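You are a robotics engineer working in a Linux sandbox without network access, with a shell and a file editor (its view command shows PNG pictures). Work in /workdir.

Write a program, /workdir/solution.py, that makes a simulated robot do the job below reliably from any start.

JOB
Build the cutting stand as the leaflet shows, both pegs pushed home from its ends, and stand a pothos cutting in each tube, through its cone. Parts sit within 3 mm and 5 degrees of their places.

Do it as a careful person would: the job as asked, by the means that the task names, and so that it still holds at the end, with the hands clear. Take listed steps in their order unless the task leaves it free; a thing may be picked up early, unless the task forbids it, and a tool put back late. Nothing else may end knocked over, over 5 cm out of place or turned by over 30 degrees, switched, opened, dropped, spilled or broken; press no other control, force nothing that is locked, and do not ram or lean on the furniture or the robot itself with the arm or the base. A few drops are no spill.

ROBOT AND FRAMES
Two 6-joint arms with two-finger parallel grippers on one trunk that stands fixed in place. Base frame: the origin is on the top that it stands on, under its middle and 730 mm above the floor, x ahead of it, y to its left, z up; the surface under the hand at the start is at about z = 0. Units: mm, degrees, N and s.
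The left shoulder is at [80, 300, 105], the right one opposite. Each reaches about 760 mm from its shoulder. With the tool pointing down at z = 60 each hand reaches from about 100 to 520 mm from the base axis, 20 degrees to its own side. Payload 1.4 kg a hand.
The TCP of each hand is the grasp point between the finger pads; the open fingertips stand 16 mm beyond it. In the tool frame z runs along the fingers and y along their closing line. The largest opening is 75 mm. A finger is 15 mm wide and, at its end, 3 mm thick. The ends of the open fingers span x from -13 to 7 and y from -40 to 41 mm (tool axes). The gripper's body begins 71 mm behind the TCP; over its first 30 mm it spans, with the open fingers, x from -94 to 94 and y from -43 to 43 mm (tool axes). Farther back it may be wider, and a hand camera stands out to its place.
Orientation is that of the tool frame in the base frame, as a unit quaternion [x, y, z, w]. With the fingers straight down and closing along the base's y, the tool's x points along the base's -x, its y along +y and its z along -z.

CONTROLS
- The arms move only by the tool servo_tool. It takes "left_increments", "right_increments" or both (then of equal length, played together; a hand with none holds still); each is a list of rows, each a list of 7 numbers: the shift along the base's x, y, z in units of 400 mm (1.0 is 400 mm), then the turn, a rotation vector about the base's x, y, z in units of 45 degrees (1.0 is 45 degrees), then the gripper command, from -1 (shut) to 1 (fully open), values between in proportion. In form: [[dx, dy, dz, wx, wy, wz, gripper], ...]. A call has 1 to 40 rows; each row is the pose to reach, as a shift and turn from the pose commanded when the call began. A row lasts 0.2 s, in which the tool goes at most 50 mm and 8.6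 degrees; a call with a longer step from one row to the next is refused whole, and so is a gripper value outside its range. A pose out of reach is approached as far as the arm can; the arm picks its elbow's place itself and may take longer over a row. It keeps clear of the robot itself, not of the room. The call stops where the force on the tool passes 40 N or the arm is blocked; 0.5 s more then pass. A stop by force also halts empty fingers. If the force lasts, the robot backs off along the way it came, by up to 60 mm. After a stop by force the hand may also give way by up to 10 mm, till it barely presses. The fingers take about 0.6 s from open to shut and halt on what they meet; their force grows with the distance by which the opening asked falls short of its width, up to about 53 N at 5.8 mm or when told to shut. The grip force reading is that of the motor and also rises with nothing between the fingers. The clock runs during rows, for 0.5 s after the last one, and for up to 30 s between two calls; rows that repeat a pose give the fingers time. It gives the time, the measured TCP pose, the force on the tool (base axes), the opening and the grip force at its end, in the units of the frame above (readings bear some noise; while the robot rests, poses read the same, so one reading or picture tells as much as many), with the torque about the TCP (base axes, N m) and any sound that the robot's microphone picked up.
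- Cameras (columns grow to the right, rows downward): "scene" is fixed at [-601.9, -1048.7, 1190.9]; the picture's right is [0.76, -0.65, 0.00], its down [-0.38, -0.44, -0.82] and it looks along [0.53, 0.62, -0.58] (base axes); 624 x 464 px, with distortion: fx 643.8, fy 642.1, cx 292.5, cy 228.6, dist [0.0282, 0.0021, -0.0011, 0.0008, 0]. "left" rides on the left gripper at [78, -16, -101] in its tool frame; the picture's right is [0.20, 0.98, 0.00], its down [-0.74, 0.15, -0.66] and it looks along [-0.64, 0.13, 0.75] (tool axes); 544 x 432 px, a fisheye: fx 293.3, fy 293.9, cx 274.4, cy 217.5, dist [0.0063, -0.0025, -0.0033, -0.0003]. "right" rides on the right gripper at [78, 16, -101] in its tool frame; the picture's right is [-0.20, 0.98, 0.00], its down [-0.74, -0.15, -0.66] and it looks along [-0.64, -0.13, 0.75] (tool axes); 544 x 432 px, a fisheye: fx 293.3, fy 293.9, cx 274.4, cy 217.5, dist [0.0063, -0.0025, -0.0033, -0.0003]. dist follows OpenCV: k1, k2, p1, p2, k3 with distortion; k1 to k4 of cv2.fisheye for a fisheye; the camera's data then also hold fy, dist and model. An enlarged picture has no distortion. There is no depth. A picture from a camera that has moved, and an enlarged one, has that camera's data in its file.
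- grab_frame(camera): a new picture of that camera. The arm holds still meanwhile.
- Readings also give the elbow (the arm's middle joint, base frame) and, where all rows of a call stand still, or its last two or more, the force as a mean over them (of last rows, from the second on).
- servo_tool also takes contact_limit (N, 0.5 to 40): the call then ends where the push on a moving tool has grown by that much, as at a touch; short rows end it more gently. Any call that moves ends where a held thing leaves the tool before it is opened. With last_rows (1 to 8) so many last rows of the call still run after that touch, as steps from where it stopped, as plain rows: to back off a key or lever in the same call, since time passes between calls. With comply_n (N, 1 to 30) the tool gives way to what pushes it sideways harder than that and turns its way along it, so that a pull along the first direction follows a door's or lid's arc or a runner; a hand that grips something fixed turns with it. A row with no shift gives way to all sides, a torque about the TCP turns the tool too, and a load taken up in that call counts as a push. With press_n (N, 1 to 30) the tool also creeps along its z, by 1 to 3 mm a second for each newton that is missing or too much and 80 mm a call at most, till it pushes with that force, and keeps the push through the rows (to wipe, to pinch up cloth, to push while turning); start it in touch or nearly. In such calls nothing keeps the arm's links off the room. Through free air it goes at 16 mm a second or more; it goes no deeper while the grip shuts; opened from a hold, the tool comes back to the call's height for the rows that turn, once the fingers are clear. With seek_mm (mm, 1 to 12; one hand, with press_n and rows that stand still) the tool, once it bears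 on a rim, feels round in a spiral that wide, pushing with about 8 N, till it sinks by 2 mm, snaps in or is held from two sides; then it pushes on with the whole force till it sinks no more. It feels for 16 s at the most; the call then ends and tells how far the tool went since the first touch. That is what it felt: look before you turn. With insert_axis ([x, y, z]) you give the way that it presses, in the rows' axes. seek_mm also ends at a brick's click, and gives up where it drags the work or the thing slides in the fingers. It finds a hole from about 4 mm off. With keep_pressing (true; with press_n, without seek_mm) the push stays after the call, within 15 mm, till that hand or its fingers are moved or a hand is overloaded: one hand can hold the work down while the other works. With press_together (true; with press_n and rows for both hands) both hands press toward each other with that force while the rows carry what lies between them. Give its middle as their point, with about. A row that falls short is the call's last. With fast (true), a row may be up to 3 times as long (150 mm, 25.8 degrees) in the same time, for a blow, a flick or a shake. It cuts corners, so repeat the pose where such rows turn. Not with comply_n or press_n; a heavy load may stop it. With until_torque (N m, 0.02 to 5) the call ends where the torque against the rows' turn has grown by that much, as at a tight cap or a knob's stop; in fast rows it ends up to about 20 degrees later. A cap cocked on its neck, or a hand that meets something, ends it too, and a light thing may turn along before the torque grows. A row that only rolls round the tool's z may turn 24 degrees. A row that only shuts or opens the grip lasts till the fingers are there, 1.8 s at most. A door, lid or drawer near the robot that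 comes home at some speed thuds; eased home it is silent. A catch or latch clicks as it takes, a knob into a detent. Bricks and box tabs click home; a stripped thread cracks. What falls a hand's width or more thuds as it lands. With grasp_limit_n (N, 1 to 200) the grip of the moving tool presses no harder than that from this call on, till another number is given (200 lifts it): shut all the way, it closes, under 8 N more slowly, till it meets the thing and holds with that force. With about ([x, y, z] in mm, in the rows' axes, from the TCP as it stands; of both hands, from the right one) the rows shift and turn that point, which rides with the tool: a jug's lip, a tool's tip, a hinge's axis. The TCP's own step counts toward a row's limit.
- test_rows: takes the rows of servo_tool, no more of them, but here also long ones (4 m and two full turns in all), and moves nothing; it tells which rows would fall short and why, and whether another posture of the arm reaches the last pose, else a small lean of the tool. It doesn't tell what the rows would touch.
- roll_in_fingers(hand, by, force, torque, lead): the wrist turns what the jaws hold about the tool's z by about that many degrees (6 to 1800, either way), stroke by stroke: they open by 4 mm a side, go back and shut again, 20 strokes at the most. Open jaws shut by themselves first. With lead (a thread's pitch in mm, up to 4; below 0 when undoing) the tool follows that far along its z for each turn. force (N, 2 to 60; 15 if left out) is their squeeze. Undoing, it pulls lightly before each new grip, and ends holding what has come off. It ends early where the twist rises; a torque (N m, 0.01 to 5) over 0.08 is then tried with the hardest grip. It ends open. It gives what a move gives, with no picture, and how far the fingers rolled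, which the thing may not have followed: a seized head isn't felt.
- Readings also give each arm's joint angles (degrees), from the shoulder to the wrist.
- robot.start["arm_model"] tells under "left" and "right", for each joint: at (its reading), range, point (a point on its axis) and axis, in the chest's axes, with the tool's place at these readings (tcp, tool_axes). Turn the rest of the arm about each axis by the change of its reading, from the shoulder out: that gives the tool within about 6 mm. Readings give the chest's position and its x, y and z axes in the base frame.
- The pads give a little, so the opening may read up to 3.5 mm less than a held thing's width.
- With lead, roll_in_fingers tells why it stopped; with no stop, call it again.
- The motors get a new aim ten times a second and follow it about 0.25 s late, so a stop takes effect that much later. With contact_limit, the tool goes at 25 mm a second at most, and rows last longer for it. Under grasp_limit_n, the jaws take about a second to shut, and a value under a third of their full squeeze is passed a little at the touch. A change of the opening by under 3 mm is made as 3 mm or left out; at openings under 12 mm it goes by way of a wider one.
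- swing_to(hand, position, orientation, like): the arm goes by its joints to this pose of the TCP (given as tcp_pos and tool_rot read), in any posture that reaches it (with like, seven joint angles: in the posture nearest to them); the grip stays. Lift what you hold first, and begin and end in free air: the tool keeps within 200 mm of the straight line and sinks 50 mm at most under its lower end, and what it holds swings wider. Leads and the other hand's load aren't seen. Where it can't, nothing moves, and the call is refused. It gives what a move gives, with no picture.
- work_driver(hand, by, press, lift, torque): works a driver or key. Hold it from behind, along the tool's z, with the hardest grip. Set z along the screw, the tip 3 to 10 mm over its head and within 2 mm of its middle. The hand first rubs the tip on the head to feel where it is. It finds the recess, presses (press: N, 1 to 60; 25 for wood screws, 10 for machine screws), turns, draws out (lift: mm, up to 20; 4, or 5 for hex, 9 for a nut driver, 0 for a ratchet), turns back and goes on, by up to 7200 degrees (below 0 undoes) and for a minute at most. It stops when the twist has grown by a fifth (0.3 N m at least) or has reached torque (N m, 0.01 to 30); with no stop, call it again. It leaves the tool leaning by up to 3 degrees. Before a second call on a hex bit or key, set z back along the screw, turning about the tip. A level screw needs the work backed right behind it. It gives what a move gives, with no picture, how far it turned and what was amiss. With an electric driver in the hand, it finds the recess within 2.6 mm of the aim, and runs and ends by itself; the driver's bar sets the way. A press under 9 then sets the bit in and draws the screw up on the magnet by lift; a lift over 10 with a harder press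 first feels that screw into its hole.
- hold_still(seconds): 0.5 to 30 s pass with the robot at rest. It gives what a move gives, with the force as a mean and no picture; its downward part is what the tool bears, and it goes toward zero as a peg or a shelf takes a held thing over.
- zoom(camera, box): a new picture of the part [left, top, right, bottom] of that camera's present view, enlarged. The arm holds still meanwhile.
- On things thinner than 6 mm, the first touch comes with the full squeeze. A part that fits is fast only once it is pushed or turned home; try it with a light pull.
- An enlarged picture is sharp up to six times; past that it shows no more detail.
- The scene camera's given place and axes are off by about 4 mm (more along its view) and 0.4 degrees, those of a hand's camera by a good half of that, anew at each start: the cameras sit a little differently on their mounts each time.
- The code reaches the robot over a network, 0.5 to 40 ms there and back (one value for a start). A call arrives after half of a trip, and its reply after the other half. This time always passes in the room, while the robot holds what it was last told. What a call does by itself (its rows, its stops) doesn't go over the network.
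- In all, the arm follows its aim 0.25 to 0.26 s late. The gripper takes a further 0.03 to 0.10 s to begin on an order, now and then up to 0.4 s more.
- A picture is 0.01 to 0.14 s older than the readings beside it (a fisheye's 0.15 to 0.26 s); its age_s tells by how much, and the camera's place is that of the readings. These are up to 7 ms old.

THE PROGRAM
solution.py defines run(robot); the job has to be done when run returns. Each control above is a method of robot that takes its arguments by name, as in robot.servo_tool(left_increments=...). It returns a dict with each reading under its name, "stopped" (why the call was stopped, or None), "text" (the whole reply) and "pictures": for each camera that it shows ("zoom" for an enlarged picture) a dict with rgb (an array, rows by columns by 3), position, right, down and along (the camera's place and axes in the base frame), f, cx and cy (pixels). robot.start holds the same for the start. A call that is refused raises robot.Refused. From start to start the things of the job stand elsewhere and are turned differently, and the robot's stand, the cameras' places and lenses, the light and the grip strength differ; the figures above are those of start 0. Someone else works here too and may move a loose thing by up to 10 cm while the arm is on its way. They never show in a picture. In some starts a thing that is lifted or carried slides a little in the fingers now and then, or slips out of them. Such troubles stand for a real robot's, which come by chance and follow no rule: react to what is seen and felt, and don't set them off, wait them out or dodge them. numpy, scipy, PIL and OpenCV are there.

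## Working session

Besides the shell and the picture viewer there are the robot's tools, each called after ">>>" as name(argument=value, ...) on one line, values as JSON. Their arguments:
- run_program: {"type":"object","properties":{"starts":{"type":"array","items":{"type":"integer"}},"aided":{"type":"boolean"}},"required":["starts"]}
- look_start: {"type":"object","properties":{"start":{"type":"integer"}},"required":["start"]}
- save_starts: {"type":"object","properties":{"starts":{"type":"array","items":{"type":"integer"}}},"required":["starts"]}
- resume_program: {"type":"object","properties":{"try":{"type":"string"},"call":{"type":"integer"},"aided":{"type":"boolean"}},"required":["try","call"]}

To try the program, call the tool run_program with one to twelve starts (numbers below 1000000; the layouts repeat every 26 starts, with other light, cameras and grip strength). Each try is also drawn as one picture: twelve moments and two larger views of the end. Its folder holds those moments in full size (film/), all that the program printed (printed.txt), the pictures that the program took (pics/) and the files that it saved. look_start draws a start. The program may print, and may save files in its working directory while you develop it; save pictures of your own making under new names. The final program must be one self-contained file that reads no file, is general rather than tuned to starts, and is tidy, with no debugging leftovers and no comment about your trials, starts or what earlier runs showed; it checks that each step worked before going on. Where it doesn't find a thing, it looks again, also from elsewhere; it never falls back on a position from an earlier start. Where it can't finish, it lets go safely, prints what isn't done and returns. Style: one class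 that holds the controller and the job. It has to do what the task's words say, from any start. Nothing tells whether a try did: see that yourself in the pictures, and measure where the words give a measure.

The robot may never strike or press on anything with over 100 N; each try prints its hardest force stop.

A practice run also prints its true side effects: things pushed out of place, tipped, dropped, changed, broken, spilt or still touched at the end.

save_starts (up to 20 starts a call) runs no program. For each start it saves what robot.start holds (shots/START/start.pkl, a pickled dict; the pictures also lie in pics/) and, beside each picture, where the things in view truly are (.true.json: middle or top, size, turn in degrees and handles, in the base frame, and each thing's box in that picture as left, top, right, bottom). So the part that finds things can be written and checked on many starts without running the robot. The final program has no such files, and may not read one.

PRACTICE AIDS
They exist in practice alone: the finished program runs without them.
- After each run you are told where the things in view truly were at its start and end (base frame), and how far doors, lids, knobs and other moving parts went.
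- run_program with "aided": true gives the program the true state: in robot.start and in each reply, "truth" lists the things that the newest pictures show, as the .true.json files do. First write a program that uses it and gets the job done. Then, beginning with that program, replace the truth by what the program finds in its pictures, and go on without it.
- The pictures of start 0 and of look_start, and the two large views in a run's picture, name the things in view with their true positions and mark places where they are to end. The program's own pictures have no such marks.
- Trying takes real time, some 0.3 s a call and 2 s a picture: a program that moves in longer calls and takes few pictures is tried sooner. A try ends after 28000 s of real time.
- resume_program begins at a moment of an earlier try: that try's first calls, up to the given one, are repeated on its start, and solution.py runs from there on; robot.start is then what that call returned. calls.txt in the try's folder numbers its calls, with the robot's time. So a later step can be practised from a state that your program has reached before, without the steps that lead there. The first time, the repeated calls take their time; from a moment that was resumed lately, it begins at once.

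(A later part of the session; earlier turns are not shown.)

```bash
cd /workdir; sed -n 1290,1700p core.py
```

```text
        if not views:
            raise RuntimeError('no hand can look at that place')
        return views

    # ------------------------------------------------------------ calibration

    def board_in_camera(self, hand, errors, read, play, board):
        arm = self.arms[hand]
        a = read + joint_errors(errors, read) + np.eye(6)[0] * play[..., None] * errors[PLAY]
        return inverse(frames(arm.nominal @ twist(errors[FOOT]), a)[-1] @ arm.mount @ twist(errors[MOUNT])) @ board

    def calibration_postures(self, hand, board, count):
        """Postures with the board in sight that together tell the most about the arm's errors."""
        arm = self.arms[hand]
        toward = np.degrees(np.arctan2(*(board - arm.nominal)[1::-1, 3]))
        a = self.rng.uniform((toward - 65, -35, 30, -30, -70, -105), (toward + 65, 65, 135, 80, 70, 105), (6000, 6))
        a = a[(self.tool(hand, a)[:, 2, 3] > 140) & (self.tool(hand, a)[:, 0, 3] > 60)]
        marks = apply(board, grid(span(200, 100), (-48, 48), (24,)))
        a = a[self.in_sight(hand, a, marks).mean(1) > 0.75][:400]
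        a = a[self.clearance(hand, a, self.obstacles(hand, other_parked=True)) > 30]
        seen = self.board_in_camera(hand, arm.errors, a, np.zeros(len(a)), board)
        J = np.stack([untwist(inverse(seen) @ self.board_in_camera(hand, arm.errors + d, a, np.zeros(len(a)), board))
                      for d in np.diag(ERROR_SPREAD) * 0.01], -1) * 100
        J /= np.array([0.4, 0.4, 0.6, 0.3, 0.1, 0.1])[:, None] * (0.3 + norm(seen[:, :3, 3]) / 400)[:, None, None]
        chosen, known = [], np.eye(len(ERROR_SPREAD))
        for _ in range(min(count, len(a))):
            gain = np.linalg.slogdet(np.eye(6) + J @ np.linalg.inv(known) @ np.swapaxes(J, 1, 2))[1]
            gain[chosen] = -9
            chosen.append(gain.argmax())
            known = known + J[chosen[-1]].T @ J[chosen[-1]]
        return list(a[chosen])

    def sight_board(self, hand, board, doubt):
        """Measures the board from where the hand's camera is, whose aim may be off by doubt degrees."""
        arm, form = self.arms[hand], SHAPES['board']
        view = self.look(hand, apply(board, corners(form.solids)), 10 + 4 * doubt)
        turns = grid(*[span(doubt, max(doubt / 8, 0.5))] * 3)
        poses = view.C @ twist(np.c_[0 * turns, turns]) @ inverse(view.C) @ board
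        found = best_fit([view], form, board, poses, match(view, form, board, poses, 6), (40, 40, 40, 15, 15, 15))
        if found.share < 0.7 or found.count < 80:
            return None
        doubts = np.linalg.inv(found.information / 0.5 ** 2 + 1e-4 * np.eye(6)) + np.diag([0.2, 0.2, 0.2, 0.25, 0.04, 0.04]) ** 2
        return Record(hand=hand, read=arm.read, play=arm.play, seen=inverse(view.C) @ found.T,
                      weight=np.linalg.cholesky(np.linalg.inv(doubts)).T)

    def adjust(self, sightings, guess):
        """Finds both arms' errors and the board's place from all sightings of the board."""
        n = len(ERROR_MEAN)
        spread = np.r_[ERROR_SPREAD, ERROR_SPREAD, 12, 12, 2]
        mean = np.r_[ERROR_MEAN, ERROR_MEAN, guess[:2, 3], yaw_of(guess)]
        groups = [(k, hand, {key: np.array([getattr(s, key) for s in sightings if s.hand == hand]) for key in ('read', 'play', 'seen', 'weight')})
                  for k, hand in enumerate(SIDE) if any(s.hand == hand for s in sightings)]

        def misses(x):
            return np.concatenate([(g['weight'] @ untwist(inverse(g['seen']) @ self.board_in_camera(
                hand, x[k * n:k * n + n], g['read'], g['play'], flat(*x[-3:])))[..., None])[..., 0] for k, hand, g in groups])

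        x = mean.copy()
        for scale in (100, 12, 5, 4):
            miss = misses(x)
            J = np.stack([(misses(x + d) - miss).ravel() for d in np.diag(spread) * 0.01], -1) * 100
            weight = np.repeat(1 / (1 + (norm(miss) / scale) ** 2), 6)
            x += spread * np.linalg.solve(J.T @ (J * weight[:, None]) + np.eye(len(x)), -J.T @ (weight * miss.ravel()) - (x - mean) / spread)
        for k, arm in enumerate(self.arms.values()):
            arm.errors = x[k * n:k * n + n]
            arm.foot = arm.nominal @ twist(arm.errors[FOOT])
        return flat(*x[-3:])

    def calibrate(self, guess):
        sightings, board = [], guess
        for hand in SIDE:
            mine = 0
            for _ in self.tour(hand, self.calibration_postures(hand, board, 12)):
                sighting = self.sight_board(hand, board, 7 if mine < 3 else 3)
                if sighting:
                    sightings.append(sighting)
                    mine += 1
                    if mine in (3, 6):
                        board = self.adjust(sightings, guess)
            if mine < 5:
                raise RuntimeError(f'the {hand} camera could not find the base board')
        return self.adjust(sightings, guess)

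    # ------------------------------------------------------------ finding things

    def first_sight_of_board(self):
        """The board as the scene camera shows it; the arm on its side bows aside in case it hides the board."""
        views, form = [], SHAPES['board']
        hand = 'left' if self.scene_pose[1, 3] > 0 else 'right'
        self.park(OTHER[hand])
        for posture in (parked(hand), (95 * SIDE[hand], 25, 60, 60, 0, 0), (50 * SIDE[hand], 30, 60, 45, 0, 0)):
            self.go(hand, np.array(posture, float))
            views += [self.look('scene', grid((200, 580), (y - 230, y + 230), (0, 30)), 0) for y in (-300, 0, 300)]
            guesses = [(score, locate(views, form, T, 8, (8, 8, 8, 0.4, 0.4, 3))) for T, score in spot(views, form, TABLE, 4, [])]
            score, found = max(guesses, key=lambda guess: guess[0] * guess[1].share)
            if score > 0.55 and found.share > 0.7:
                break
        return flat(*found.T[:2, 3], yaw_of(found.T))

    def missing(self, kind):
        return INVENTORY[kind][0] - sum(t.kind == kind for t in self.things)

    def greens(self, views, wanted=None):
        """The green in the views, without that of the known cuttings other than the wanted one."""
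        cuttings = [t for t in self.known() if t.kind == 'cutting']
        printed = [s for t in self.things if t.kind in ('leaflet', 'carton') for s in moved(SHAPES[t.kind].solids[:1], t.T, 3)]
        maps = green_maps(views, self.blockers(*cuttings), printed)
        for thing in cuttings:
            for view, chart in zip(views, maps) if thing is not wanted else ():
                erase_cutting(view, [chart], thing.T)
        return maps

    def guesses(self, kind, views, region, count, rest=None, base=0.0):
        """Fits for things of a kind that the views may show and that are not known yet, the likeliest first."""
        if kind == 'cutting':
            yield from (Record(T=T, share=score - 0.2) for T, score in spot_cuttings(views, self.greens(views), region, count, self.rng))
            return
        form, blockers = SHAPES[kind], self.blockers()
        for T, score in spot(views, form if rest is None else from_above(form, rest), region, count + 4, blockers, base):
            T = T if rest is None else T @ rest
            middle = apply(T, form.solids[0].T[None, :3, 3])
            if score > INVENTORY[kind][1] * (1 if rest is None else 0.5) and all(distance(s, middle) > 2 for s in self.solids(self.known())):
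                best = sorted(views, key=lambda v: -len(visible_edges(v, form, T, blockers)[0]))[:6]
                yield locate(best, form, T, 12 if kind in ('leaflet', 'carton') else 5, STANDING if rest is None else FALLEN, blockers)

    def admit(self, kind, found):
        """Adds a thing that a fit has shown, after a closer look if the fit leaves doubt."""
        form, least = SHAPES[kind], INVENTORY[kind][2]
        if 0.6 * least < found.share < least:
            views = self.close_views(corners(moved(form.solids, found.T)), 3, self.blockers())
            if kind == 'cutting':
                T, score = fit_lying_cutting(views, self.greens(views), found.T, 5, self.rng)
                found = Record(T=T, share=score - 0.2)
            else:
                found = locate(views, form, found.T, 4, STANDING, self.blockers())
        if found.share > least:
            thing = self.add(kind, found.T)
            for content, offset in IN_RACK if kind == 'rack' else ():
                self.add(content, found.T @ offset, thing)

    def take_stock(self):
        """Looks over the table, from ever new sides, until nothing is missing."""
        self.begin_search()
        views = []
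        for count in (30, 10, 10):
            views += self.scan(TABLE, count, views)
            for kind in filter(self.missing, SOUGHT):
                for found in self.guesses(kind, views, TABLE, self.missing(kind)):
                    self.admit(kind, found)
                    if not self.missing(kind):
                        break
            if not any(map(self.missing, SOUGHT)):
                break
        self.room = POLE + moved(WALL, shift(x=max(705, corners(self.solids(self.things))[:, 0].max())))

    def survey(self):
        self.begin_search()
        self.board = self.add('board', self.calibrate(self.first_sight_of_board()))
        self.take_stock()

    # ------------------------------------------------------------ planning

    def access(self, hand, thing, part, stations, turns, usable, hosts, ignored=()):
        """For each grip: what it costs to hold the thing, best turned, at all stations; and the open hand's way from the first."""
        grip, turned = grid(np.flatnonzero(usable), np.arange(len(turns))).T
        local = turns[turned] @ part.grips[grip]
        poses = stations[0] @ local
        others = self.obstacles(hand, [thing, *hosts, *ignored], True)
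        fingers = hand_balls(hand, part.opening)

        def cost_at(poses):
            _, first, back = np.unique(poses.reshape(-1, 16).round(1) + 0, axis=0, return_index=True, return_inverse=True)
            a = self.solve(hand, poses[first])
            slack, cost = self.slack(hand, a), np.full(len(a), np.inf)
            low = apply(poses[first], fingers[:, :3])[..., 2].min(1)
            i = np.flatnonzero((slack > 1.5) & (low > -0.3))
            near = self.clearance(hand, a[i], self.solids(hosts), part.opening, floor=-1.5, far=6)
            i, near = i[near > 1], near[near > 1]
            gap = self.clearance(hand, a[i], others, part.opening, floor=-20, far=20)
            cost[i] = np.where(gap > -2, 150 / np.maximum(gap + 5, 1) ** 2 + 1.5 / near + 8 / slack[i] + 0.01 * abs(a[i, 4]), np.inf)
            return cost[back.ravel()]

        def clear_of_thing(local):
            points = apply(local, fingers[:, :3]).reshape(-1, 3)
            gaps = np.min([distance(s, points) for s in SHAPES[thing.kind].solids], 0)
            return (gaps.reshape(len(local), -1) - fingers[:, 3]).min(1) > 1

        cost = np.zeros(len(poses))
        for station in stations:
            i = np.flatnonzero(np.isfinite(cost))
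            cost[i] = np.maximum(cost[i], cost_at(station @ local[i])) if len(i) else 0
        best, ways = np.full(len(poses), np.inf), np.zeros((len(poses), 3))
        for upward, length, extra in ((0, HOVER, 0), (0.5, HOVER, 0.1), (1, HOVER, 0.2), (0, 28, 2), (0.5, 28, 2), (1, 28, 2)):
            way = length * unit(upward * np.eye(3)[2] - (1 - upward) * poses[:, :3, 2])
            total = np.where(best > cost + extra + 1, cost + extra, np.inf)
            for share in (1, 0.6, 0.3, 0):
                i = np.flatnonzero(np.isfinite(total))
                if len(i):
                    away = shift(*(share * way[i]).T) @ poses[i]
                    clear = clear_of_thing(inverse(stations[0] @ turns[turned[i]]) @ away)
                    total[i] += np.where(clear, cost_at(away) / 5 if share else 0, np.inf)
            ways[total < best], best = way[total < best], np.minimum(best, total)
        best += min(thing.mishaps, 3) * self.rng.uniform(0, 1, len(best))
        out = Record(cost=np.full(len(usable), np.inf), turn=np.zeros((len(usable), 4, 4)), way=np.zeros((len(usable), 3)), stations=stations)
        order = np.argsort(-best)
        out.cost[grip[order]], out.turn[grip[order]], out.way[grip[order]] = best[order], turns[turned[order]], ways[order]
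        return out

    def usable(self, part, ways=None):
        """For each hand, the grips that serve these ways; without ways, all."""
        return {hand: np.isfinite(ways[hand].cost) if ways else np.ones(len(part.grips), bool) for hand in SIDE}

    def possible(self, ways):
        return any(np.isfinite(way.cost).any() for way in ways.values())

    def ways_to_take(self, thing, part, T, others=None, ignored=()):
        """How each hand can take a thing at T, or leave it there, by the grips that also serve the other ways."""
        hosts, lift, turns, way = [], np.array([0, 0, part.lift]), part.symmetry, ENTRIES[thing.kind]
        if T is thing.T and thing.host is self.board:
            hosts, lift = self.stand(), (T @ way.frame)[:3, 2] * (way.depth + 12)
        elif T is thing.T and thing.host:
            hosts = [thing.host]
        if thing.kind == 'cutting':
            turns = turn('z', [(np.degrees(np.arctan2(T[2, 1], T[2, 0])) + 7.5) % 15 - 7.5])
        stations = shift(*np.outer(lift, np.linspace(0, 1, int(norm(lift) / 45) + 2))) @ T
        return {hand: self.access(hand, thing, part, stations, turns, usable, hosts, ignored) for hand, usable in self.usable(part, others).items()}

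    def ways_to_seat(self, thing, part, seat, others=None, ignored=()):
        turns, way = self.leaf_turns(seat) if thing.kind == 'cutting' else part.symmetry, ENTRIES[thing.kind]
        stations = self.before_seat(thing.kind, seat, np.linspace(way.last, way.depth + 12, int(way.depth / 45) + 2))
        stations = np.vstack([stations, [self.board.T @ way.lookout @ inverse(self.board.T) @ stations[-1]]])
        hosts = self.stand()
        return {hand: self.access(hand, thing, part, stations, turns, usable, hosts, ignored) for hand, usable in self.usable(part, others).items()}

    def leaf_turns(self, seat):
        """The turns of a cutting in a seat that keep its leaf off the other seats and their leaves."""
        others = [apply(inverse(self.board.T) @ t.T, (0, 45, 205)) for t in self.things if t.kind == 'cutting' and t.seat is not None]
        others = np.array(others + [other[:3, 3] for other in STEPS['cutting'] if not np.array_equal(other, seat)])
        return ANY_YAW[norm(apply(seat @ ANY_YAW, (0, 55, 0))[:, None, :2] - others[:, :2]).min(1) > 42]

    def before_seat(self, kind, seat, gap, aside=np.eye(4)):
        """A part's pose on its way into a seat."""
        frame = ENTRIES[kind].frame
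        return self.board.T @ seat @ frame @ shift(z=gap) @ aside @ inverse(frame)

    def best_move(self, thing, part, takes, leaves, seat=None):
        """The best hand and grip for both ends of a move; None if no grip serves both."""
        costs = {hand: part.cost + takes[hand].cost + leaves[hand].cost for hand in SIDE}
        hand = min(SIDE, key=lambda hand: costs[hand].min())
        i = costs[hand].argmin()
        if not np.isfinite(costs[hand][i]):
            return None
        take, leave = (Record(way=ways[hand].way[i], stations=ways[hand].stations) for ways in (takes, leaves))
        turned = takes[hand].turn[i]
        return Record(cost=costs[hand][i], hand=hand, thing=thing, part=part, seat=seat, take=take, leave=leave,
                      grip=turned @ part.grips[i], turn=leaves[hand].turn[i] @ inverse(turned))

    def cheapest(self, moves, fair=FAIR_COST, count=1):
        """The cheapest of the moves, of which no more are worked out once so many have a fair cost."""
        found = []
        for move in filter(None, moves):
            found.append(move)
            if sum(m.cost < fair for m in found) == count:
                break
        return min(found, key=lambda m: m.cost, default=None)

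    def free_places(self, thing, rest, near, avoided=()):
        """Poses in which a thing could rest on the bare table, those first that are roomy and near a point."""
        n = 1500
        poses = flat(*self.rng.uniform((140, -660, 0), (580, 660, 360), (n, 3)).T) @ rest
        body = balls(SHAPES[thing.kind].solids, 14)
        points = apply(poses, body[:, :3]).reshape(-1, 3)
        feet = [s for arm in self.arms.values() for s in moved([drum(0, 100, 75)], arm.foot)]
        solids = self.room + feet + self.solids([t for t in self.things if t is not thing]) + list(avoided)
        room = (np.min([distance(s, points) for s in solids], 0).reshape(n, -1) - body[:, 3]).min(1)
        far = norm(apply(poses, body[:, :3].mean(0))[:, :2] - near)
        order = np.argsort(far / 8 - np.minimum(room, 60) + self.rng.uniform(0, 25, n))
        return poses[order[room[order] > 15][:40]]

    def rests_for(self, thing):
        """The poses to set a thing down in: the proper one, or else one that is no worse than its present one."""
        if thing.kind == 'cutting':
            return [lying(thing.T)]
        poses, up = rests(thing.kind), thing.T[2, :3]
        rank = np.argmin([abs(R[2, 2] - up[2]) if len(GRIPS[thing.kind][0].symmetry) > 1 else norm(R[2, :3] - up) for R in poses])
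        return poses[:rank + 1]

    def plan_direct(self, thing, seat, ignored=()):
        def moves():
            for part in GRIPS[thing.kind]:
                takes = self.ways_to_take(thing, part, thing.T, ignored=ignored)
                yield self.best_move(thing, part, takes, self.ways_to_seat(thing, part, seat, takes, ignored), seat)

        return self.cheapest(moves())

    def plan_relay(self, thing, seat, ignored=()):
        """A move to a place from which a hand can take the thing to its seat."""
        usual = GRIPS[thing.kind][0]
        leaves = self.ways_to_seat(thing, usual, seat, ignored=ignored)
        seater = min(SIDE, key=lambda hand: leaves[hand].cost.min())

        def moves():
            for part in GRIPS[thing.kind] if self.possible(leaves) else ():
                takes = self.ways_to_take(thing, part, thing.T, ignored=ignored)
                taker = min(SIDE, key=lambda hand: takes[hand].cost.min())
                near = (280, 180 * (SIDE[taker] + SIDE[seater]))
                for T in self.free_places(thing, self.rests_for(thing)[0], near) if self.possible(takes) else ():
                    first = self.best_move(thing, part, takes, self.ways_to_take(thing, part, T, takes, ignored))
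                    second = first and self.best_move(thing, usual, self.ways_to_take(thing, usual, T, leaves, ignored), leaves)
                    if second:
                        first.cost = max(first.cost, second.cost) + 0.2 * min(first.cost, second.cost) + DETOUR
                        yield first

        return self.cheapest(moves(), FAIR_COST + DETOUR, 3)

    def places_for(self, thing, part, takes, avoided=()):
        """Moves that take a thing to roomy places away from the board."""
        avoided = moved(SHAPES['board'].solids, self.board.T, 50) + list(avoided)
        for rest in self.rests_for(thing) if self.possible(takes) else ():
            places = self.free_places(thing, rest, (330, 1.3 * thing.T[1, 3]), avoided)
            move = self.cheapest((self.best_move(thing, part, takes, self.ways_to_take(thing, part, T, takes)) for T in places), count=3)
            if move:
                return move
        return None

    def plan_aside(self, thing, avoided=()):
        return self.measured(thing) and self.cheapest(
            self.places_for(thing, part, self.ways_to_take(thing, part, thing.T), avoided) for part in GRIPS[thing.kind])

    def loose(self, *kinds):
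        return [t for t in self.things if t.kind in kinds and t.seat is None]

    def gap(self, thing, solids):
        body = balls(self.solids([thing]), 5)
        return min((distance(s, body[:, :3]) - body[:, 3]).min() for s in solids)

    def lying_on(self, thing):
        """The loose cuttings that a thing would carry along if it were lifted."""
        swept = [s for z in range(10, 130, 6) for s in moved(self.solids([thing]), shift(z=z))]
        return [t for t in self.loose('cutting') if t is not thing and self.gap(t, swept) < 2]

    def plan_clearing(self, thing, seat):
        """A move that takes another loose thing out of the way of this one."""
        others = [t for t in self.loose('peg', 'tube', 'cone', 'cutting') if t is not thing]
        move = self.cheapest(plan(thing, seat, others) for plan in (self.plan_direct, self.plan_relay))
        if not move:
            return None
        poses = [T @ grip for end, grip in ((move.take, move.grip), (move.leave, move.turn @ move.grip))
                 for T in (*end.stations, shift(*end.way) @ end.stations[0])]
        lane = [s for a in self.solve(move.hand, np.array(poses)) for s in self.arm_solids(move.hand, a=a, opening=move.part.opening)]
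        blockers = self.lying_on(thing) or sorted((t for t in others if self.gap(t, lane) < 8), key=lambda t: self.gap(t, lane))
        return self.cheapest(self.plan_aside(t, moved(lane, np.eye(4), 15)) for t in blockers if t.moves < 4)

    def next_move(self, kind, seats):
        """The most direct of the moves that bring a step forward."""
        things = sorted(self.loose(kind), key=lambda t: t.T[1, 3])
        seats = sorted(seats, key=lambda seat: (self.board.T @ seat)[1, 3])
        order = sorted(np.ndindex(len(things), len(seats)), key=lambda p: (abs(p[0] - p[1]), things[p[0]].mishaps))
        pairs = [(things[i], seats[j]) for i, j in order]
        free = [(thing, seat) for thing, seat in pairs if not self.lying_on(thing)]

        def moves():
            yield from (self.measured(thing) and self.plan_direct(thing, seat) for thing, seat in free)
            yield from (self.measured(thing) and self.plan_relay(thing, seat) for thing, seat in free[:len(things)] if thing.moves < 4)
            yield from (self.measured(thing) and self.plan_clearing(thing, seat) for thing, seat in pairs[:len(things)])

        return (self.cheapest(self.plan_aside(cutting) for cutting in self.lying_on(self.board) if cutting.host is not self.board)
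                or self.cheapest(moves()) or self.cheapest(self.plan_aside(thing) for thing in things if thing.moves < 4))

    # ------------------------------------------------------------ checking by eye

    def stand(self):
        return [self.board] + [t for t in self.things if t.seat is not None and t.kind != 'cutting']

    def free_seats(self, kind):
        return [seat for seat in STEPS[kind] if not any(t.kind == kind and np.array_equal(t.seat, seat) for t in self.things)]

    def nearest_seat(self, thing):
        return min(self.free_seats(thing.kind), key=lambda seat: norm((self.board.T @ seat - thing.T)[:3, 3]))

    def offset(self, thing, seat):
        """How far a part is short of a seat, and how far beside the way into it."""
        way = ENTRIES[thing.kind]
        poses = inverse(self.board.T @ seat) @ thing.T @ GRIPS[thing.kind][0].symmetry
        off = min((apply(poses, way.foot) - way.foot) @ way.frame[:3, :3], key=lambda off: norm(off).max())
        return off[:, 2].max(), norm(off[:, :2]).max()

    def host_of(self, thing):
        """The board or the rack, if a part sticks in it."""
        if thing.kind in STEPS:
            way, (gap, aside) = ENTRIES[thing.kind], self.offset(thing, self.nearest_seat(thing))
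            if -way.leeway[0] - 2 < gap < way.depth - 2 and aside < way.leeway[1] and thing.T[2, 2] > 0.95:
                return self.board
        return next((t for t in self.things if t.kind == 'rack' and t is not thing and distance(self.solids([t])[0], thing.T[None, :3, 3]) < -3), None)

    def note(self, thing, T):
        """Notes a measured pose, and whether a part has reached its seat; a peg has only once it has been squeezed home."""
        self.put(thing, T)
        thing.lost, thing.host = False, self.host_of(thing)
        if thing.host is self.board and thing.kind != 'peg':
            self.accept(thing)

    def accept(self, thing):
        seat = self.nearest_seat(thing)
        if self.offset(thing, seat)[0] < ENTRIES[thing.kind].leeway[0]:
            thing.seat, thing.T = seat, thing.T if thing.kind == 'cutting' else self.board.T @ seat

    def round_seat(self, seat):
        """Points that span the stand near a seat."""
        top = corners(self.solids(self.stand()))[:, 2].max()
        return apply(self.board.T, grid(np.clip(seat[0, 3] + np.array([-110, 110]), -200, 200), (-48, 48), (24, top)))
```

```bash
cd /workdir; sed -n 1700,2115p core.py
```

```text
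        return apply(self.board.T, grid(np.clip(seat[0, 3] + np.array([-110, 110]), -200, 200), (-48, 48), (24, top)))

    def sight(self, views, thing, T, doubt, spread=STANDING):
        """A fit for a thing that should be near T, together with what is fixed in it."""
        if thing.kind == 'cutting':
            maps = self.greens(views, thing)
            if thing.host is self.board:
                T, score = fit_standing_cutting(views, maps, self.board.T @ self.nearest_seat(thing), self.rng)
            else:
                T, score = fit_lying_cutting(views, maps, T, doubt, self.rng)
            return Record(T=T, share=score - 0.1)
        members = [thing] + [t for t in self.known() if t.host is thing and t.seat is not None and t.kind not in ('tube', 'cutting')]
        form = joined([(SHAPES[t.kind], inverse(thing.T) @ t.T) for t in members]) if members[1:] else SHAPES[thing.kind]
        blockers = self.blockers(*members) + moved(self.solids([t for t in self.things if t.lost and t.host is thing]), np.eye(4), 2)
        if thing.host is self.board and spread is not FALLEN:
            way, seat = ENTRIES[thing.kind], self.nearest_seat(thing)
            found = locate_along(views, form, self.board.T @ seat, (self.board.T @ seat @ way.frame)[:3, 2] * way.depth, blockers)
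        else:
            found = locate(views, form, T, doubt, LOOSE if thing.host and spread is STANDING else spread, blockers)
        found.share *= min(found.count / 25, 1)
        return found

    def find_stand(self, views, doubt=5):
        """Notes where exactly the stand stands, if the views show it."""
        found = self.sight(views, self.board, flat(*self.board.T[:2, 3], yaw_of(self.board.T)), doubt)
        seen = found.share > 0.5 and found.count > 60
        if seen:
            self.put(self.board, found.T)
        return seen

    def find_again(self, hand, thing):
        """Looks at a thing from where the hand is and notes where exactly it stands, if it is there."""
        if thing.host is self.board:
            self.find_stand([self.look(hand, self.round_seat(self.nearest_seat(thing)))])
        view = self.look(hand, corners(self.solids([thing])), 18)
        if thing.kind == 'cutting':
            if thing.views:
                T = self.sight(thing.views + [view, view], thing, thing.T, 1.5).T
                thing.T = T @ turn('z', -untwist(inverse(thing.T) @ T)[5])
            return bool(thing.views) and greenness([view], self.greens([view], thing), thing.T[None])[0] > 0.4
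        found = self.sight([view], thing, thing.T, 7)
        if found.share > 0.45:
            self.note(thing, found.T)
        return found.share > 0.45

    def look_closely(self, thing, poses):
        """Looks from several sides whether a thing is near one of the poses, and notes it there."""
        points, in_stand = corners(moved(SHAPES[thing.kind].solids, poses[0])), thing.host is self.board
        if in_stand:
            points = np.vstack([points, self.round_seat(self.nearest_seat(thing))[1::2]])
        views = self.close_views(points, 4 if thing.kind == 'cutting' else 3, self.blockers(thing), 35 if in_stand else 50)
        if in_stand:
            self.find_stand(views)
        fits = [self.sight(views, thing, T, 5 if thing.kind == 'cutting' else 12) for T in poses]
        best = max(fits, key=lambda found: found.share)
        if thing.kind in STEPS and thing.kind != 'cutting' and best.share < 0.75:
            best = max([best] + [self.sight(views, thing, T, 12, FALLEN) for T in poses], key=lambda found: found.share - 0.1 * (found is not best))
        if best.share > (0.5 if thing.kind in STEPS else INVENTORY[thing.kind][2]):
            thing.views = views if thing.kind == 'cutting' else None
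            self.note(thing, best.T)
        return not thing.lost

    def measured(self, thing):
        """Measures a lying cutting from close by, unless that has been done."""
        if thing.kind == 'cutting' and not thing.views:
            thing.lost = True
            if not self.look_closely(thing, [thing.T]):
                raise RuntimeError('a cutting is not where it was')
        return True

    def search(self, thing, views, region):
        """Looks closely at the places where the views may show a thing, standing or fallen over, on the table or on another thing."""
        tops = {round(SHAPES[t.kind].level + t.T[2, 3]) for t in self.known() if t.kind in ('board', 'rack', 'block', 'rail')
                and self.gap(thing, moved(self.solids([t]), shift(z=-t.T[2, 3]))) < 50}
        small = thing.kind in TUMBLES
        guesses = [found for base in {0} | (tops if small else set()) for rest in [None] + rests(thing.kind)[1:]
                   for found in self.guesses(thing.kind, views, region, 1, rest, base) if found.share > 0.3]
        guesses = [found.T for found in sorted(guesses, key=lambda found: -found.share)]
        for _ in range(3):
            middles = [apply(T, SHAPES[thing.kind].solids[0].T[:3, 3]) for T in guesses]
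            near = [norm(middle - middles[0]) < 35 for middle in middles]
            if guesses and self.look_closely(thing, [T for T, close in zip(guesses, near) if close][:5]):
                return True
            guesses = [T for T, close in zip(guesses, near) if not close]
        return False

    def find_lost(self, thing):
        """Looks for a thing that is not as expected: at its place, where its host has got to, round that place, then all over the table."""
        self.begin_search()
        if self.look_closely(thing, [thing.T]):
            return
        host, thing.host = thing.host, None
        if host:
            host.lost, before = True, host.T
            self.find_lost(host)
            thing.T = host.T @ inverse(before) @ thing.T
            if norm((host.T - before)[:3, 3]) > 6 and self.look_closely(thing, [thing.T]):
                return
        body, views = corners(self.solids([thing]))[:, :2], []
        for reach, count in ((130, 7), (260, 9), (2000, 25), (2000, 15)):
            region = np.maximum(body.min(0) - reach, TABLE[0]) // CELL * CELL, np.minimum(body.max(0) + reach, TABLE[1])
            views += self.scan(region, count, views)
            if self.search(thing, views, region):
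                return
        raise RuntimeError(f'the {thing.kind} cannot be found')

    def check_grip(self, hand, doubt=4, witnesses=()):
        """Looks at what the hand holds and notes how it sits between the fingers."""
        arm, tool = self.arms[hand], self.tool(hand)
        thing = arm.held
        views = list(witnesses) or [self.look(hand, corners(self.solids([thing])), 12)]
        if thing.kind == 'cutting':
            pivot = axes(np.cross(tool[:3, 1], thing.T[:3, 2]), tool[:3, 1], thing.T[:3, 2], tool[:3, 3])
            spread = np.array([3, 3, 4, 3, 6, 12] if witnesses else [1, 0.5, 4, 0.5, doubt, 12])
            T, score = fit_cutting(views, self.greens(views, thing), thing.T, pivot, spread, self.rng)
            grip, seen = inverse(tool) @ T, score > 0.45
        else:
            if witnesses:
                found = locate(views, SHAPES[thing.kind], thing.T, doubt, SEATED, self.blockers(thing))
                found.T = inverse(tool) @ found.T
            else:
                found = locate_held(views[0], SHAPES[thing.kind], tool, arm.grip, doubt, self.blockers(thing))
            grip, seen = found.T, found.share > 0.45 and found.count > 25
        if seen:
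            arm.grip, thing.T = grip, tool @ grip
        return seen

    def sight_seat(self, move):
        """Measures the held part and the stand; where the hand's own camera cannot see both, the other hand's does."""
        hand, kind, way = move.hand, move.thing.kind, ENTRIES[move.thing.kind]
        lookout = self.board.T @ way.lookout @ inverse(self.board.T) @ self.tool(hand, self.aim_at_seat(move, way.depth + 12))
        self.go_to(hand, lookout)
        self.settle(hand, lookout, tries=1)
        gripped = self.check_grip(hand, 6) or self.check_grip(hand, 14)
        if gripped and kind not in ('rail', 'cutting') and self.find_stand([self.look(hand, self.round_seat(move.seat))]):
            return
        points = np.vstack([corners(self.solids([move.thing])), self.round_seat(move.seat)[1::2]])
        views = self.close_views(points, 3, self.blockers(move.thing, *self.stand()), 35)
        self.park(OTHER[hand])
        if not self.find_stand(views):
            self.board.lost = True
            raise RuntimeError('the stand is not where it was')
        if not (self.check_grip(hand, 6, views) or gripped):
            raise RuntimeError(f'the {kind} cannot be seen in the hand')

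    # ------------------------------------------------------------ handling

    def hover(self, move, T):
        """Brings the open hand to where it begins its way to a grip at T."""
        self.set_fingers(move.hand, move.part.opening)
        self.go_to(move.hand, shift(*move.take.way) @ T)
        self.settle(move.hand, shift(*move.take.way) @ T, tries=1)

    def close_in(self, move, T):
        """Takes the open fingers round a thing; fingertips that belong on the table are set down on it."""
        hand, way = move.hand, unit(move.take.way)
        lowest = apply(T, hand_balls(hand, move.part.opening)[:, :3])[:, 2].min()
        for back, tolerance in ((20, 1.2), (7 if lowest < 2 else 0, 1.0)):
            self.glide(hand, shift(*back * way) @ T, 30)
            self.settle(hand, shift(*back * way) @ T, tolerance, tries=3)
        if lowest < 2:
            self.glide(hand, shift(z=-lowest - 2) @ T, 12)

    def holds(self, move):
        opening = self.arms[move.hand].opening
        return max(move.part.width - 4.5, move.part.closed + 0.15) < opening < move.part.width + 2.5

    def take(self, move):
        hand, thing, part, arm = move.hand, move.thing, move.part, self.arms[move.hand]
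        self.hover(move, thing.T @ move.grip)
        if not self.find_again(hand, thing):
            thing.lost = True
            raise RuntimeError(f'the {thing.kind} is not where it was')
        if thing.seat is not None:
            return
        thing.lost = True
        self.close_in(move, thing.T @ move.grip)
        self.set_fingers(hand, part.closed, grasp_limit_n=part.force)
        if not self.holds(move):
            self.let_go(hand, part.opening, move.take.way)
            raise RuntimeError(f'the fingers missed the {thing.kind}')
        off = untwist(inverse(self.tool(hand)) @ thing.T @ move.grip) * (1, 0, 1, 0, 1, 0)
        arm.held, arm.move, arm.grip = thing, move, twist(off) @ inverse(move.grip)
        thing.host, thing.views, thing.lost = None, None, False
        self.glide(hand, move.take.stations[-1] @ inverse(move.take.stations[0]) @ self.tool(hand))
        if not (self.check_grip(hand) or self.check_grip(hand, 12) or self.holds(move)):
            self.lose(hand)

    def let_go(self, hand, opening, way):
        self.arms[hand].held = None
        self.command(hand, np.tile(self.arms[hand].read, (2, 1)))
        self.set_fingers(hand, opening)
        self.glide(hand, shift(*way) @ self.tool(hand))
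        self.settle(hand, self.tool(hand), tries=1)

    def release(self, move, T):
        """Lets go of a thing that should now rest at T, and looks whether it does."""
        thing = move.thing
        thing.T, thing.lost, thing.host = T, True, None if move.seat is None else self.board
        self.let_go(move.hand, move.part.opening, move.leave.way)
        if thing.kind != 'cutting':
            self.find_again(move.hand, thing)
            thing.lost |= move.seat is not None and thing.seat is None and thing.kind != 'peg'

    def to_tool(self, move):
        """The tool's pose in the frame of the place that the held thing is to take; a cutting may take it with any roll."""
        T = move.turn @ inverse(self.arms[move.hand].grip)
        return turn('z', -untwist(T @ inverse(move.turn @ move.grip))[5]) @ T if move.thing.kind == 'cutting' else T

    def set_down(self, move):
        hand, place = move.hand, move.leave.stations[0]
        self.go_to(hand, move.leave.stations[-1] @ self.to_tool(move))
        self.check_grip(hand)
        T = place @ self.to_tool(move)
        self.glide(hand, shift(z=12) @ T)
        self.settle(hand, shift(z=12) @ T, 2)
        self.glide(hand, shift(z=-2) @ T, 15)
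        move.thing.moves += 1
        self.release(move, place @ move.turn)

    def put_away(self, hand):
        """Sets down a thing that could not be brought to where it was meant to go; if nowhere else, then where it came from."""
        arm = self.arms[hand]
        move, thing = arm.move, arm.held
        self.back_out(move)
        part = Record(**{**vars(move.part), 'grips': move.grip[None], 'cost': np.zeros(1), 'symmetry': np.eye(4)[None]})
        takes = {h: Record(cost=np.array([0 if h == hand else np.inf]), turn=np.eye(4)[None], way=[move.take.way], stations=move.take.stations)
                 for h in SIDE}
        thing.T = move.take.stations[0].copy()
        arm.move = self.places_for(thing, part, takes) or Record(**{**vars(move), 'leave': move.take, 'turn': np.eye(4), 'seat': None})
        self.set_down(arm.move)

    # ------------------------------------------------------------ fitting

    def aim_at_seat(self, move, gap, x=0.0, y=0.0, tilt=0.0, push_x=0.0, push_y=0.0, push=0.0):
        """The postures for the held part so far short of its seat, with its foot so far aside, so tilted and so pushed.

        x and y run away from the wrist. A part that is deep in its hole swings about the rim.
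        """
        kind, way, to_tool = move.thing.kind, ENTRIES[move.thing.kind], self.to_tool(move)
        sx, sy = np.where((inverse(way.frame) @ move.turn @ move.grip)[:2, 2] < 0, -1, 1)
        swing = np.degrees((way.depth - gap > 45) / np.maximum(way.depth - gap, 1))
        aside = shift(sx * x, sy * y) @ turn('y', sx * (way.tilt[0] * tilt - swing * x)) @ turn('x', sy * (swing * y - way.tilt[1] * tilt))
        force = np.stack(np.broadcast_arrays(sx * push_x, sy * push_y, -push), -1) @ (self.board.T @ move.seat @ way.frame)[:3, :3].T
        poses = self.before_seat(kind, move.seat, gap, aside) @ to_tool
        return self.pressing(move.hand, poses, apply(inverse(to_tool), way.foot).mean(0), force)

    def left_to_go(self, move):
        return self.offset(move.thing, move.seat)[0]

    def line_up(self, move, *aim):
        """Brings the held part, in free air, exactly before its seat."""
        self.follow(move.hand, self.aim_at_seat(move, *np.transpose([aim])), 40)
        foot = apply(inverse(self.to_tool(move)), ENTRIES[move.thing.kind].foot)
        self.settle(move.hand, self.tool(move.hand, self.aim_at_seat(move, *aim)), 1.2, foot)

    def feel_in(self, move, error):
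        """Sets the held part on the rim of its seat and slides it to where it drops in."""
        hand, way = move.hand, ENTRIES[move.thing.kind]
        rim, (x, y) = way.depth, way.slides[0, :2] + error
        self.line_up(move, rim + 10, x, y, 1)
        path = [(rim + 10, x, y, 1, 0, 0, 0), (rim - 1, x, y, 1, 0, 0, 0)]
        for gap, (dx, dy, push_x, push_y) in zip(np.linspace(rim - 1, rim - 3, len(way.slides)), way.slides):
            path.append((gap, dx + error[0], dy + error[1], 1, push_x, push_y, way.push))
        path.append((rim - 6, 0, 0, 0.3, 0, 0, way.push / 2))
        self.follow(hand, self.aim_at_seat(move, *np.transpose(path)), 22)
        self.wiggle(hand, self.aim_at_seat(move, rim - 7, push=way.push / 2))
        return self.left_to_go(move) < rim - 4

    def push_in(self, move):
        """Works a part that has found its seat in all the way, with more force where it sticks."""
        hand, kind, way = move.hand, move.thing.kind, ENTRIES[move.thing.kind]
        gaps = np.linspace(way.depth - 7, way.last, int(np.ceil((way.depth - 7 - way.last) / 20)) + 1)
        for start, goal in zip(gaps, gaps[1:]):
            self.wiggle(hand, self.aim_at_seat(move, np.linspace(start, goal, len(GENTLE))))
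            for push in way.push * np.array([1, 2]):
                if self.left_to_go(move) > goal + (4 if goal > way.last else 1.5) or (goal == 0 and push == way.push):
                    self.wiggle(hand, self.aim_at_seat(move, max(goal, self.left_to_go(move) - 3), push=push))
            if kind == 'rail':
                self.check_grip(hand, 6)
        return self.left_to_go(move) < {'rail': 10, 'peg': 23}.get(kind, 3)

    def lower_in(self, move, error):
        """Lowers a round part into its seat and stirs it, under a light push, where it catches."""
        hand, way = move.hand, ENTRIES[move.thing.kind]
        gap = way.depth + 8
        self.line_up(move, gap, *error)
        for goal in (way.depth - 8, way.last) if move.thing.kind == 'tube' else (way.last,):
            self.follow(hand, self.aim_at_seat(move, np.linspace(gap, goal, 8)), 25)
            for k in range(13):
                x, y = min(k * 1.5, 2 + k / 4) * np.array([np.cos(1.3 * k), np.sin(1.3 * k)])
                self.wiggle(hand, self.aim_at_seat(move, max(goal, self.left_to_go(move) - 3), x, y, 0, x / 6, y / 6, way.push), GENTLE[5:])
                if self.left_to_go(move) < goal + 2.5:
                    break
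            else:
                return False
            gap = goal
        self.wiggle(hand, self.aim_at_seat(move, way.last, push=way.push / 2), GENTLE[7:])
        if move.thing.kind == 'cutting':
            self.check_grip(hand, 8)
        return move.thing.kind != 'cutting' or self.offset(move.thing, move.seat)[1] < 20 and self.left_to_go(move) < 15

    def back_out(self, move):
        """Draws the held part out of its seat, if it is in or at it."""
        if move.seat is not None:
            (gap, aside), hover = self.offset(move.thing, move.seat), ENTRIES[move.thing.kind].depth + 12
            if gap < hover - 3 and aside < 40:
                out = (self.board.T @ move.seat @ ENTRIES[move.thing.kind].frame)[:3, 2]
                self.glide(move.hand, shift(*(hover - gap) * out) @ self.tool(move.hand), 25)

    def mount(self, move):
        kind, way = move.thing.kind, ENTRIES[move.thing.kind]
        for attempt in range(4):
            self.sight_seat(move)
            error = self.rng.normal(size=2) * min(attempt / 2, 1.2)
            if self.feel_in(move, error) and self.push_in(move) if len(way.slides) else self.lower_in(move, error):
                return self.release(move, self.before_seat(kind, move.seat, self.left_to_go(move) if kind == 'peg' else 0) @ move.turn)
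            self.back_out(move)
        raise RuntimeError(f'the {kind} does not go into its seat')

    def squeeze_home(self, peg):
        """Squeezes a peg that sticks in its hole; the opening of the fingers tells whether its head has met the upright."""
        seat = self.nearest_seat(peg)
        stations = (self.board.T @ seat)[None]
        ways = {hand: self.access(hand, peg, SQUEEZE, stations, SQUEEZE.symmetry, usable, self.stand()) for hand, usable in self.usable(SQUEEZE).items()}
        move = self.best_move(peg, SQUEEZE, ways, ways)
        if not move:
            raise RuntimeError('no hand can squeeze the peg home')
        hand, way = move.hand, unit(move.take.way)
        self.hover(move, self.board.T @ seat @ move.grip)
        self.find_stand([self.look(hand, self.round_seat(seat))])
        T, peg.lost = self.board.T @ seat @ move.grip, True
        self.glide(hand, shift(*8 * way) @ T)
        self.settle(hand, shift(*8 * way) @ T, 1.0)
        self.wiggle(hand, self.reach(hand, shift(*np.outer(way, np.linspace(8, 0, len(GENTLE)))) @ T))
        self.set_fingers(hand, 0, grasp_limit_n=200)
        self.set_fingers(hand, 0)
        home = abs(self.arms[hand].opening - SQUEEZE.width) < 1
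        self.let_go(hand, SQUEEZE.opening, move.take.way)
        if not self.find_again(hand, peg):
            self.find_lost(peg)
        if home and peg.host is self.board:
            self.accept(peg)
        if peg.seat is None:
            peg.mishaps += 1
            raise RuntimeError('the peg is not home yet')

    # ------------------------------------------------------------ the job

    def advance(self, kind):
        """Does the next thing that a step needs."""
        holding, lost = [hand for hand in SIDE if self.arms[hand].held], [t for t in self.things if t.lost]
        if holding:
            return self.put_away(holding[0])
        if not self.board:
            return self.survey()
        if lost:
            return self.find_lost(lost[0])
        if not self.loose(kind):
            return self.take_stock()
        self.searching = False
        for peg in self.loose('peg'):
            if peg.host is self.board:
                return self.squeeze_home(peg)
        move = self.next_move(kind, self.free_seats(kind))
        if not move:
            raise RuntimeError(f'no {kind} can be brought to its seat')
        move.thing.mishaps += 1
        self.take(move)
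        if self.arms[move.hand].held:
            self.set_down(move) if move.seat is None else self.mount(move)
        move.thing.mishaps -= 1

    def step(self, kind):
        """Works at a step until all its seats are filled; False if troubles do not end."""
        troubles = 0
        for _ in range(12 * len(STEPS[kind]) + 20):
            if not self.free_seats(kind) or troubles > 6 + 2 * len(STEPS[kind]):
                break
            try:
                self.advance(kind)
            except Exception as trouble:
                troubles += 1
                print(f'{kind}: {trouble}')
        return not self.free_seats(kind)

    def lay_down(self, hand):
        """Lowers what the hand holds until it bears on something, and lets go."""
        arm = self.arms[hand]
        a = self.solve(hand, shift(z=-np.arange(0, 600, 4)) @ self.tool(hand))
        a = a[:np.cumprod(self.slack(hand, a) > -1).sum()]
        gaps = self.clearance(hand, a, self.obstacles(hand), load=self.load(hand))
        self.follow(hand, a[:np.cumprod(gaps > 0).sum() + 1], 30)
        self.let_go(hand, arm.move.part.opening, (0, 0, HOVER))

    def finish(self):
        """Frees the hands and takes them clear of everything."""
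        for hand, arm in self.arms.items():
            for action in (self.put_away, self.lay_down, self.park):
                try:
                    if arm.held or action == self.park:
                        action(hand)
                except Exception as trouble:
                    print(trouble)

    def work(self):
        done = all(self.step(kind) for kind in STEPS)
        self.finish()
        left = [f'{len(self.free_seats(kind))} x {kind}' for kind in STEPS if self.free_seats(kind)]
        print('The stand is built and the cuttings stand in it.' if done else 'Not done: ' + ', '.join(left))


def run(robot):
    Builder(robot).work()
```

```bash
cd /workdir; cat dev.py dev_b.py mk.sh lg.sh; ls tmp | head -80; ls runs
```

```text
import sys, pickle, time, glob, re, traceback
np.set_printoptions(precision=1, suppress=True, linewidth=200)
LOG = open('log.txt', 'w', buffering=1); T0 = time.time()
START = int(re.search(r'start(\d+)', os.getcwd()).group(1)) if 'start' in os.getcwd() else -1
def log(*a): print(f'[{R.n} {time.time()-T0:.0f}s]', *a, file=LOG)
class Spy:
    def __init__(s, r): s.r, s.n, s.start, s.Refused, s.t = r, 0, r.start, r.Refused, r.start['time_s']
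    def __getattr__(s, k):
        def f(**kw):
            try: rep = getattr(s.r, k)(**kw)
            except s.Refused as x: log('REFUSED', k, x, kw); raise
            s.n += 1; s.t = rep.get('time_s', s.t)
            if rep.get('stopped') or 'press_n' in kw or 'sound' in rep: log('REPLY', k, 'tcp', rep.get('left_tcp_pos'), rep.get('right_tcp_pos'), {a: v for a, v in kw.items() if 'incr' not in a}, rep.get('stopped'), [l for l in rep['text'].split('\n') if not re.match(r'(left|right|chest|time_s)', l)])
            return rep
        return f
def checkpoint(b, tag):
    b.take_reply(b.robot.hold_still(seconds=0.5))
    pickle.dump((R.n, {k: v for k, v in b.__dict__.items() if k not in ('robot', 'scan')}), open(f'/workdir/state/{START}_{R.t:.1f}.pkl', 'wb'))
    log('CHECKPOINT', tag, 'call', R.n, f'{START}_{R.t:.1f}')
def fmt(T): return f'({T[0,3]:.1f},{T[1,3]:.1f},{T[2,3]:.1f} yaw {yaw_of(T):.1f} tilt {np.degrees(np.arccos(min(1,T[2,2]))):.1f})'
PIC = [0]
def save(view, items, tag):
    im = np.ascontiguousarray((view.image // 64).astype(np.uint8))
    for form, T, bl in items:
        if form is SHAPES['cutting']: cv2.polylines(im, [pixels(view, apply(inverse(view.C) @ T, CUTTING_OUTLINE)).astype(np.int32)], False, (255, 0, 0), 1); continue
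        for p in visible_edges(view, form, T, bl, 7)[1]: cv2.circle(im, (int(p[0]*16+.5), int(p[1]*16+.5)), 12, (255, 0, 0), -1, cv2.LINE_AA, 4)
    u = view.C[2, :2]; im = np.ascontiguousarray(np.rot90(im, int(np.round(np.arctan2(u[0], -u[1]) / np.pi * 2)) % 4))
    PIC[0] += 1; cv2.putText(im, f'{PIC[0]} c{R.n} {tag}', (4, 20), 0, .7, (255, 255, 0), 2)
    cv2.imwrite(f'v{PIC[0]:03d}_{tag.split()[0]}.jpg', im[..., ::-1])
def keep(tag, views, *args):
    V = [Record(**{**v.__dict__, 'image': cv2.imencode('.jpg', (v.image // 64).astype(np.uint8), [1, 97])[1]}) for v in views]
    pickle.dump((tag, R.n, V, args), open(f'k{PIC[0]:03d}.pkl', 'wb'))
_bf = best_fit
def best_fit(views, form, T, poses, scores, spread, blockers=()):
    r = _bf(views, form, T, poses, scores, spread, blockers)
    caller = sys._getframe(1).f_code.co_name
    if caller in ('locate', 'locate_along'):
        name = next((k for k, v in SHAPES.items() if v is form), 'stand')
        if 0 < len(views) < 5:
            for v in views: save(v, [(form, r.T, blockers)], f'{name} {r.share:.2f}')
            keep(caller, views, form if name == 'stand' else name, T, spread, blockers, r.T)
        log(caller, name, len(views), f'pic {PIC[0]} share {r.share:.2f} n {r.count}', 'moved', untwist(inverse(T) @ r.T), fmt(r.T))
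    return r
_held = locate_held
def locate_held(view, form, tool, grip, doubt, blockers):
    r = _held(view, form, tool, grip, doubt, blockers); save(view, [(form, tool @ r.T, blockers)], f'held {r.share:.2f}')
    keep('held', [view], next(k for k, v in SHAPES.items() if v is form), tool, grip, doubt, blockers, r.T)
    log('held', f'pic {PIC[0]} share {r.share:.2f} n {r.count}', 'slid', untwist(r.T @ inverse(grip)))
    return r
def wrap(name, show):
    f = getattr(Builder, name)
    def g(self, *a, **k):
        r = f(self, *a, **k); m = show(self, r, *a, **k)
        if m is not None: log(name, m)
        return r
    setattr(Builder, name, g)
wrap('settle', lambda b, r, h, T, tolerance=.7, points=((0, 0, 0),), **k: f'{r} {(apply(b.tool(h), points) - apply(T, points)).ravel()} rot {untwist(b.tool(h) @ inverse(T))[3:]}')
LAST = [None]
def once(m):
    if m != LAST[0]: LAST[0] = m; return m
wrap('left_to_go', lambda b, r, m: once(f'{r:.1f} {untwist(inverse(b.board.T @ m.seat) @ m.thing.T @ inverse(m.turn))} F {b.reply[m.hand + "_contact_force"]} w {b.arms[m.hand].opening}'))
for name in ('set_down', 'mount'): wrap(name, lambda b, r, m: f'=== {m.thing.kind}{m.thing.serial} ' + st(b, m.thing))
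def st(b, t): return f"{'SEATED' if t.seat is not None else 'LOST' if t.lost else 'loose'} host {t.host and t.host.kind} {fmt(t.T)}"
for name in ('find_lost', 'squeeze_home'): wrap(name, lambda b, r, t, *a: f'=== {t.kind}{t.serial} ' + st(b, t))
wrap('offset', lambda b, r, t, s: f'{t.kind}{t.serial} gap {r[0]:.1f} aside {r[1]:.1f}' if sys._getframe(2).f_code.co_name == 'host_of' and r[1] < 40 else None)
class Abort(BaseException): pass
_adv = Builder.advance
def advance(self, kind):
    if self.board: checkpoint(self, kind)
    try: return _adv(self, kind)
    except (RuntimeError, R.Refused) as x: log('=== TROUBLE', x, [f.name for f in traceback.extract_tb(x.__traceback__)][2:]); raise
    except Exception: log(traceback.format_exc()); print('crash', traceback.format_exc().splitlines()[-1]); raise Abort
Builder.advance = advance
_take = Builder.take
def take(self, m): log(f'=== take {m.thing.kind}{m.thing.serial} ' + desc(self, m)); return _take(self, m)
Builder.take = take
_fc = fit_cutting
def fit_cutting(views, maps, T, pivot, spread, rng, lying=False):
    r = _fc(views, maps, T, pivot, spread, rng, lying)
    if len(views) < 8:
        for v in views[-1:] if len(views) > 4 else views: save(v, [(SHAPES['cutting'], r[0], [])], f'cutting {r[1]:.2f}')
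        keep('cutting', views, T, pivot, spread, r)
        log('fit_cutting', len(views), f'pic {PIC[0]} score {r[1]:.2f}', untwist(inverse(pivot) @ r[0] @ inverse(T) @ pivot), fmt(r[0]))
    return r
wrap('set_fingers', lambda b, r, h, o, **k: f'{h} {o} -> {b.arms[h].opening} force {b.reply[h + "_finger_force"]}')
wrap('go', lambda b, r, h, a: None if r else f'FAILED {h} {a}')
def desc(b, m):
    G = m.grip; T = m.thing.T @ G; f = [i for i, p in enumerate(GRIPS[m.thing.kind]) if p is m.part]
    return f"{fmt(m.thing.T)} {m.hand}{f} cost {m.cost:.1f} {'seat %.0f' % m.seat[0,3] if m.seat is not None else 'RELAY ' + fmt(m.leave.stations[0])} tcp {G[:3,3].round()} lean {np.degrees(np.arccos(-G[2,2])):.0f} a {b.solve(m.hand,T).round()}"
def chart(b, views):
    c = overhead(views, 8, TABLE, [])
    im = np.clip(np.exp(c[..., :1] + c[..., 1:2] * np.array([.5, 0, -.5]) + c[..., 2:3] * np.array([-.3, .7, -.3])) * 1.6, 0, 255).astype(np.uint8)
    for t in b.things:
        for s in moved(SHAPES[t.kind].solids, t.T):
            cv2.polylines(im, [cv2.convexHull(((corners([s])[:, :2] - TABLE[0]) / CELL)[:, ::-1].astype(np.int32))], True, (255, 0, 0), 1)
    cv2.imwrite('map.png', im[::-1, ::-1, ::-1])
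def begin(robot):
    global R
    R = Spy(robot)
    if robot.start['time_s'] < 1: return Builder(R)
    else:
        b = Builder.__new__(Builder); b.robot = R
        f = min(glob.glob(f'/workdir/state/{START}_*.pkl'), key=lambda f: abs(float(f[:-4].split('_')[-1]) - R.t))
        R.n, d = pickle.load(open(f, 'rb')); b.__dict__.update(d); log('resumed', f, R.t)
    return b
_stock = Builder.take_stock
def take_stock(b):
    V = []; sc = b.scan
    def scan(*a): v = sc(*a); V.extend(v); log('scan', len(v), [k for k in INVENTORY if b.missing(k)]); return v
    b.scan = scan
    try: _stock(b)
    finally: del b.scan
    chart(b, V); keep('survey', V); os.rename(f'k{PIC[0]:03d}.pkl', 'survey.pkl')
    for t in b.things: log(t.serial, t.kind, fmt(t.T))
    log('=== missing', [k for k in INVENTORY if b.missing(k)], 'cpu', time.process_time())
Builder.take_stock = take_stock
_search = Builder.search
def search(b, thing, views, region):
    PIC[0] += 1; keep('search', views, thing.serial, region); log('search', f'k{PIC[0]:03d}', len(views), region); return _search(b, thing, views, region)
Builder.search = search
def run(robot):
    b = begin(robot)
    try:
        b.work()
        log('=== END', [k for k in STEPS if b.free_seats(k)], 'sim', R.t, 'cpu', time.process_time())
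    except Abort: pass
#!/bin/bash
cd /workdir; { echo "import os; os.environ['OMP_NUM_THREADS']=os.environ['OPENBLAS_NUM_THREADS']='1'"; cat core.py "$@"; } > solution.py; python3 -m py_compile solution.py
#!/bin/bash
# lg.sh RUN_start from to [width] [exclude-regex]
awk -v a=$2 -v b=$3 '{n=substr($1,2)+0} n>=a && n<=b' /workdir/runs/$1/log.txt | grep -v -E "CHECKPOINT|${5:-^$}" | sed -E 's/^\[([0-9]+) [0-9]+s\]/\1/; s/  +/ /g' | cut -c1-${4:-150}
a.png
a.txt
all.sh
b.png
b.txt
c1.py
cal1.pkl
cal1.py
cal1b.pkl
cal1b.py
cal2.py
cone.pkl
cone.py
cone2.pkl
cone2.py
cone3.py
cone4.py
core_v1.py
core_v2.py
ct.py
d1.py
d2.py
d3.py
d4.py
ds.py
e1.py
e2.py
ed.py
fr.py
g.py
head.py
kin0.py
m0.png
m12.png
m18.png
m24.png
m6.png
mkst.py
mkst2.py
o.png
o1.png
o2.png
ov.py
p1.txt
patch.py
pl.py
s1.py
seats.py
show.py
st
summ.py
t.py
t1.py
t2.py
tail.py
why.py
why2.py
002_start1
004_start5
005_start9
006_start15
007_start13
007_start23
007_start9
008_start0
008_start3
009_start0
009_start13
009_start16
009_start3
009_start5
009_start6
009_start9
010_start13
010_start9
011_start13
011_start3
011_start9
012_start3
012_start9
013_start0
013_start13
013_start16
013_start23
013_start3
013_start9
014_start9
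015_start9
016_start0
016_start13
016_start16
016_start9
017_start0
017_start9
018_start9
019_start9
020_start9
021_start9
022_start1
022_start13
022_start2
022_start4
022_start7
022_start9
023_start1
023_start10
023_start13
023_start2
023_start4
023_start7
023_start8
023_start9
024_start26
024_start29
024_start31
024_start32
024_start37
024_start38
024_start40
024_start41
024_start42
025_start43
025_start44
025_start45
025_start46
025_start47
025_start48
025_start49
025_start50
025_start51
026_start53
026_start55
026_start56
026_start59
026_start60
026_start61
```

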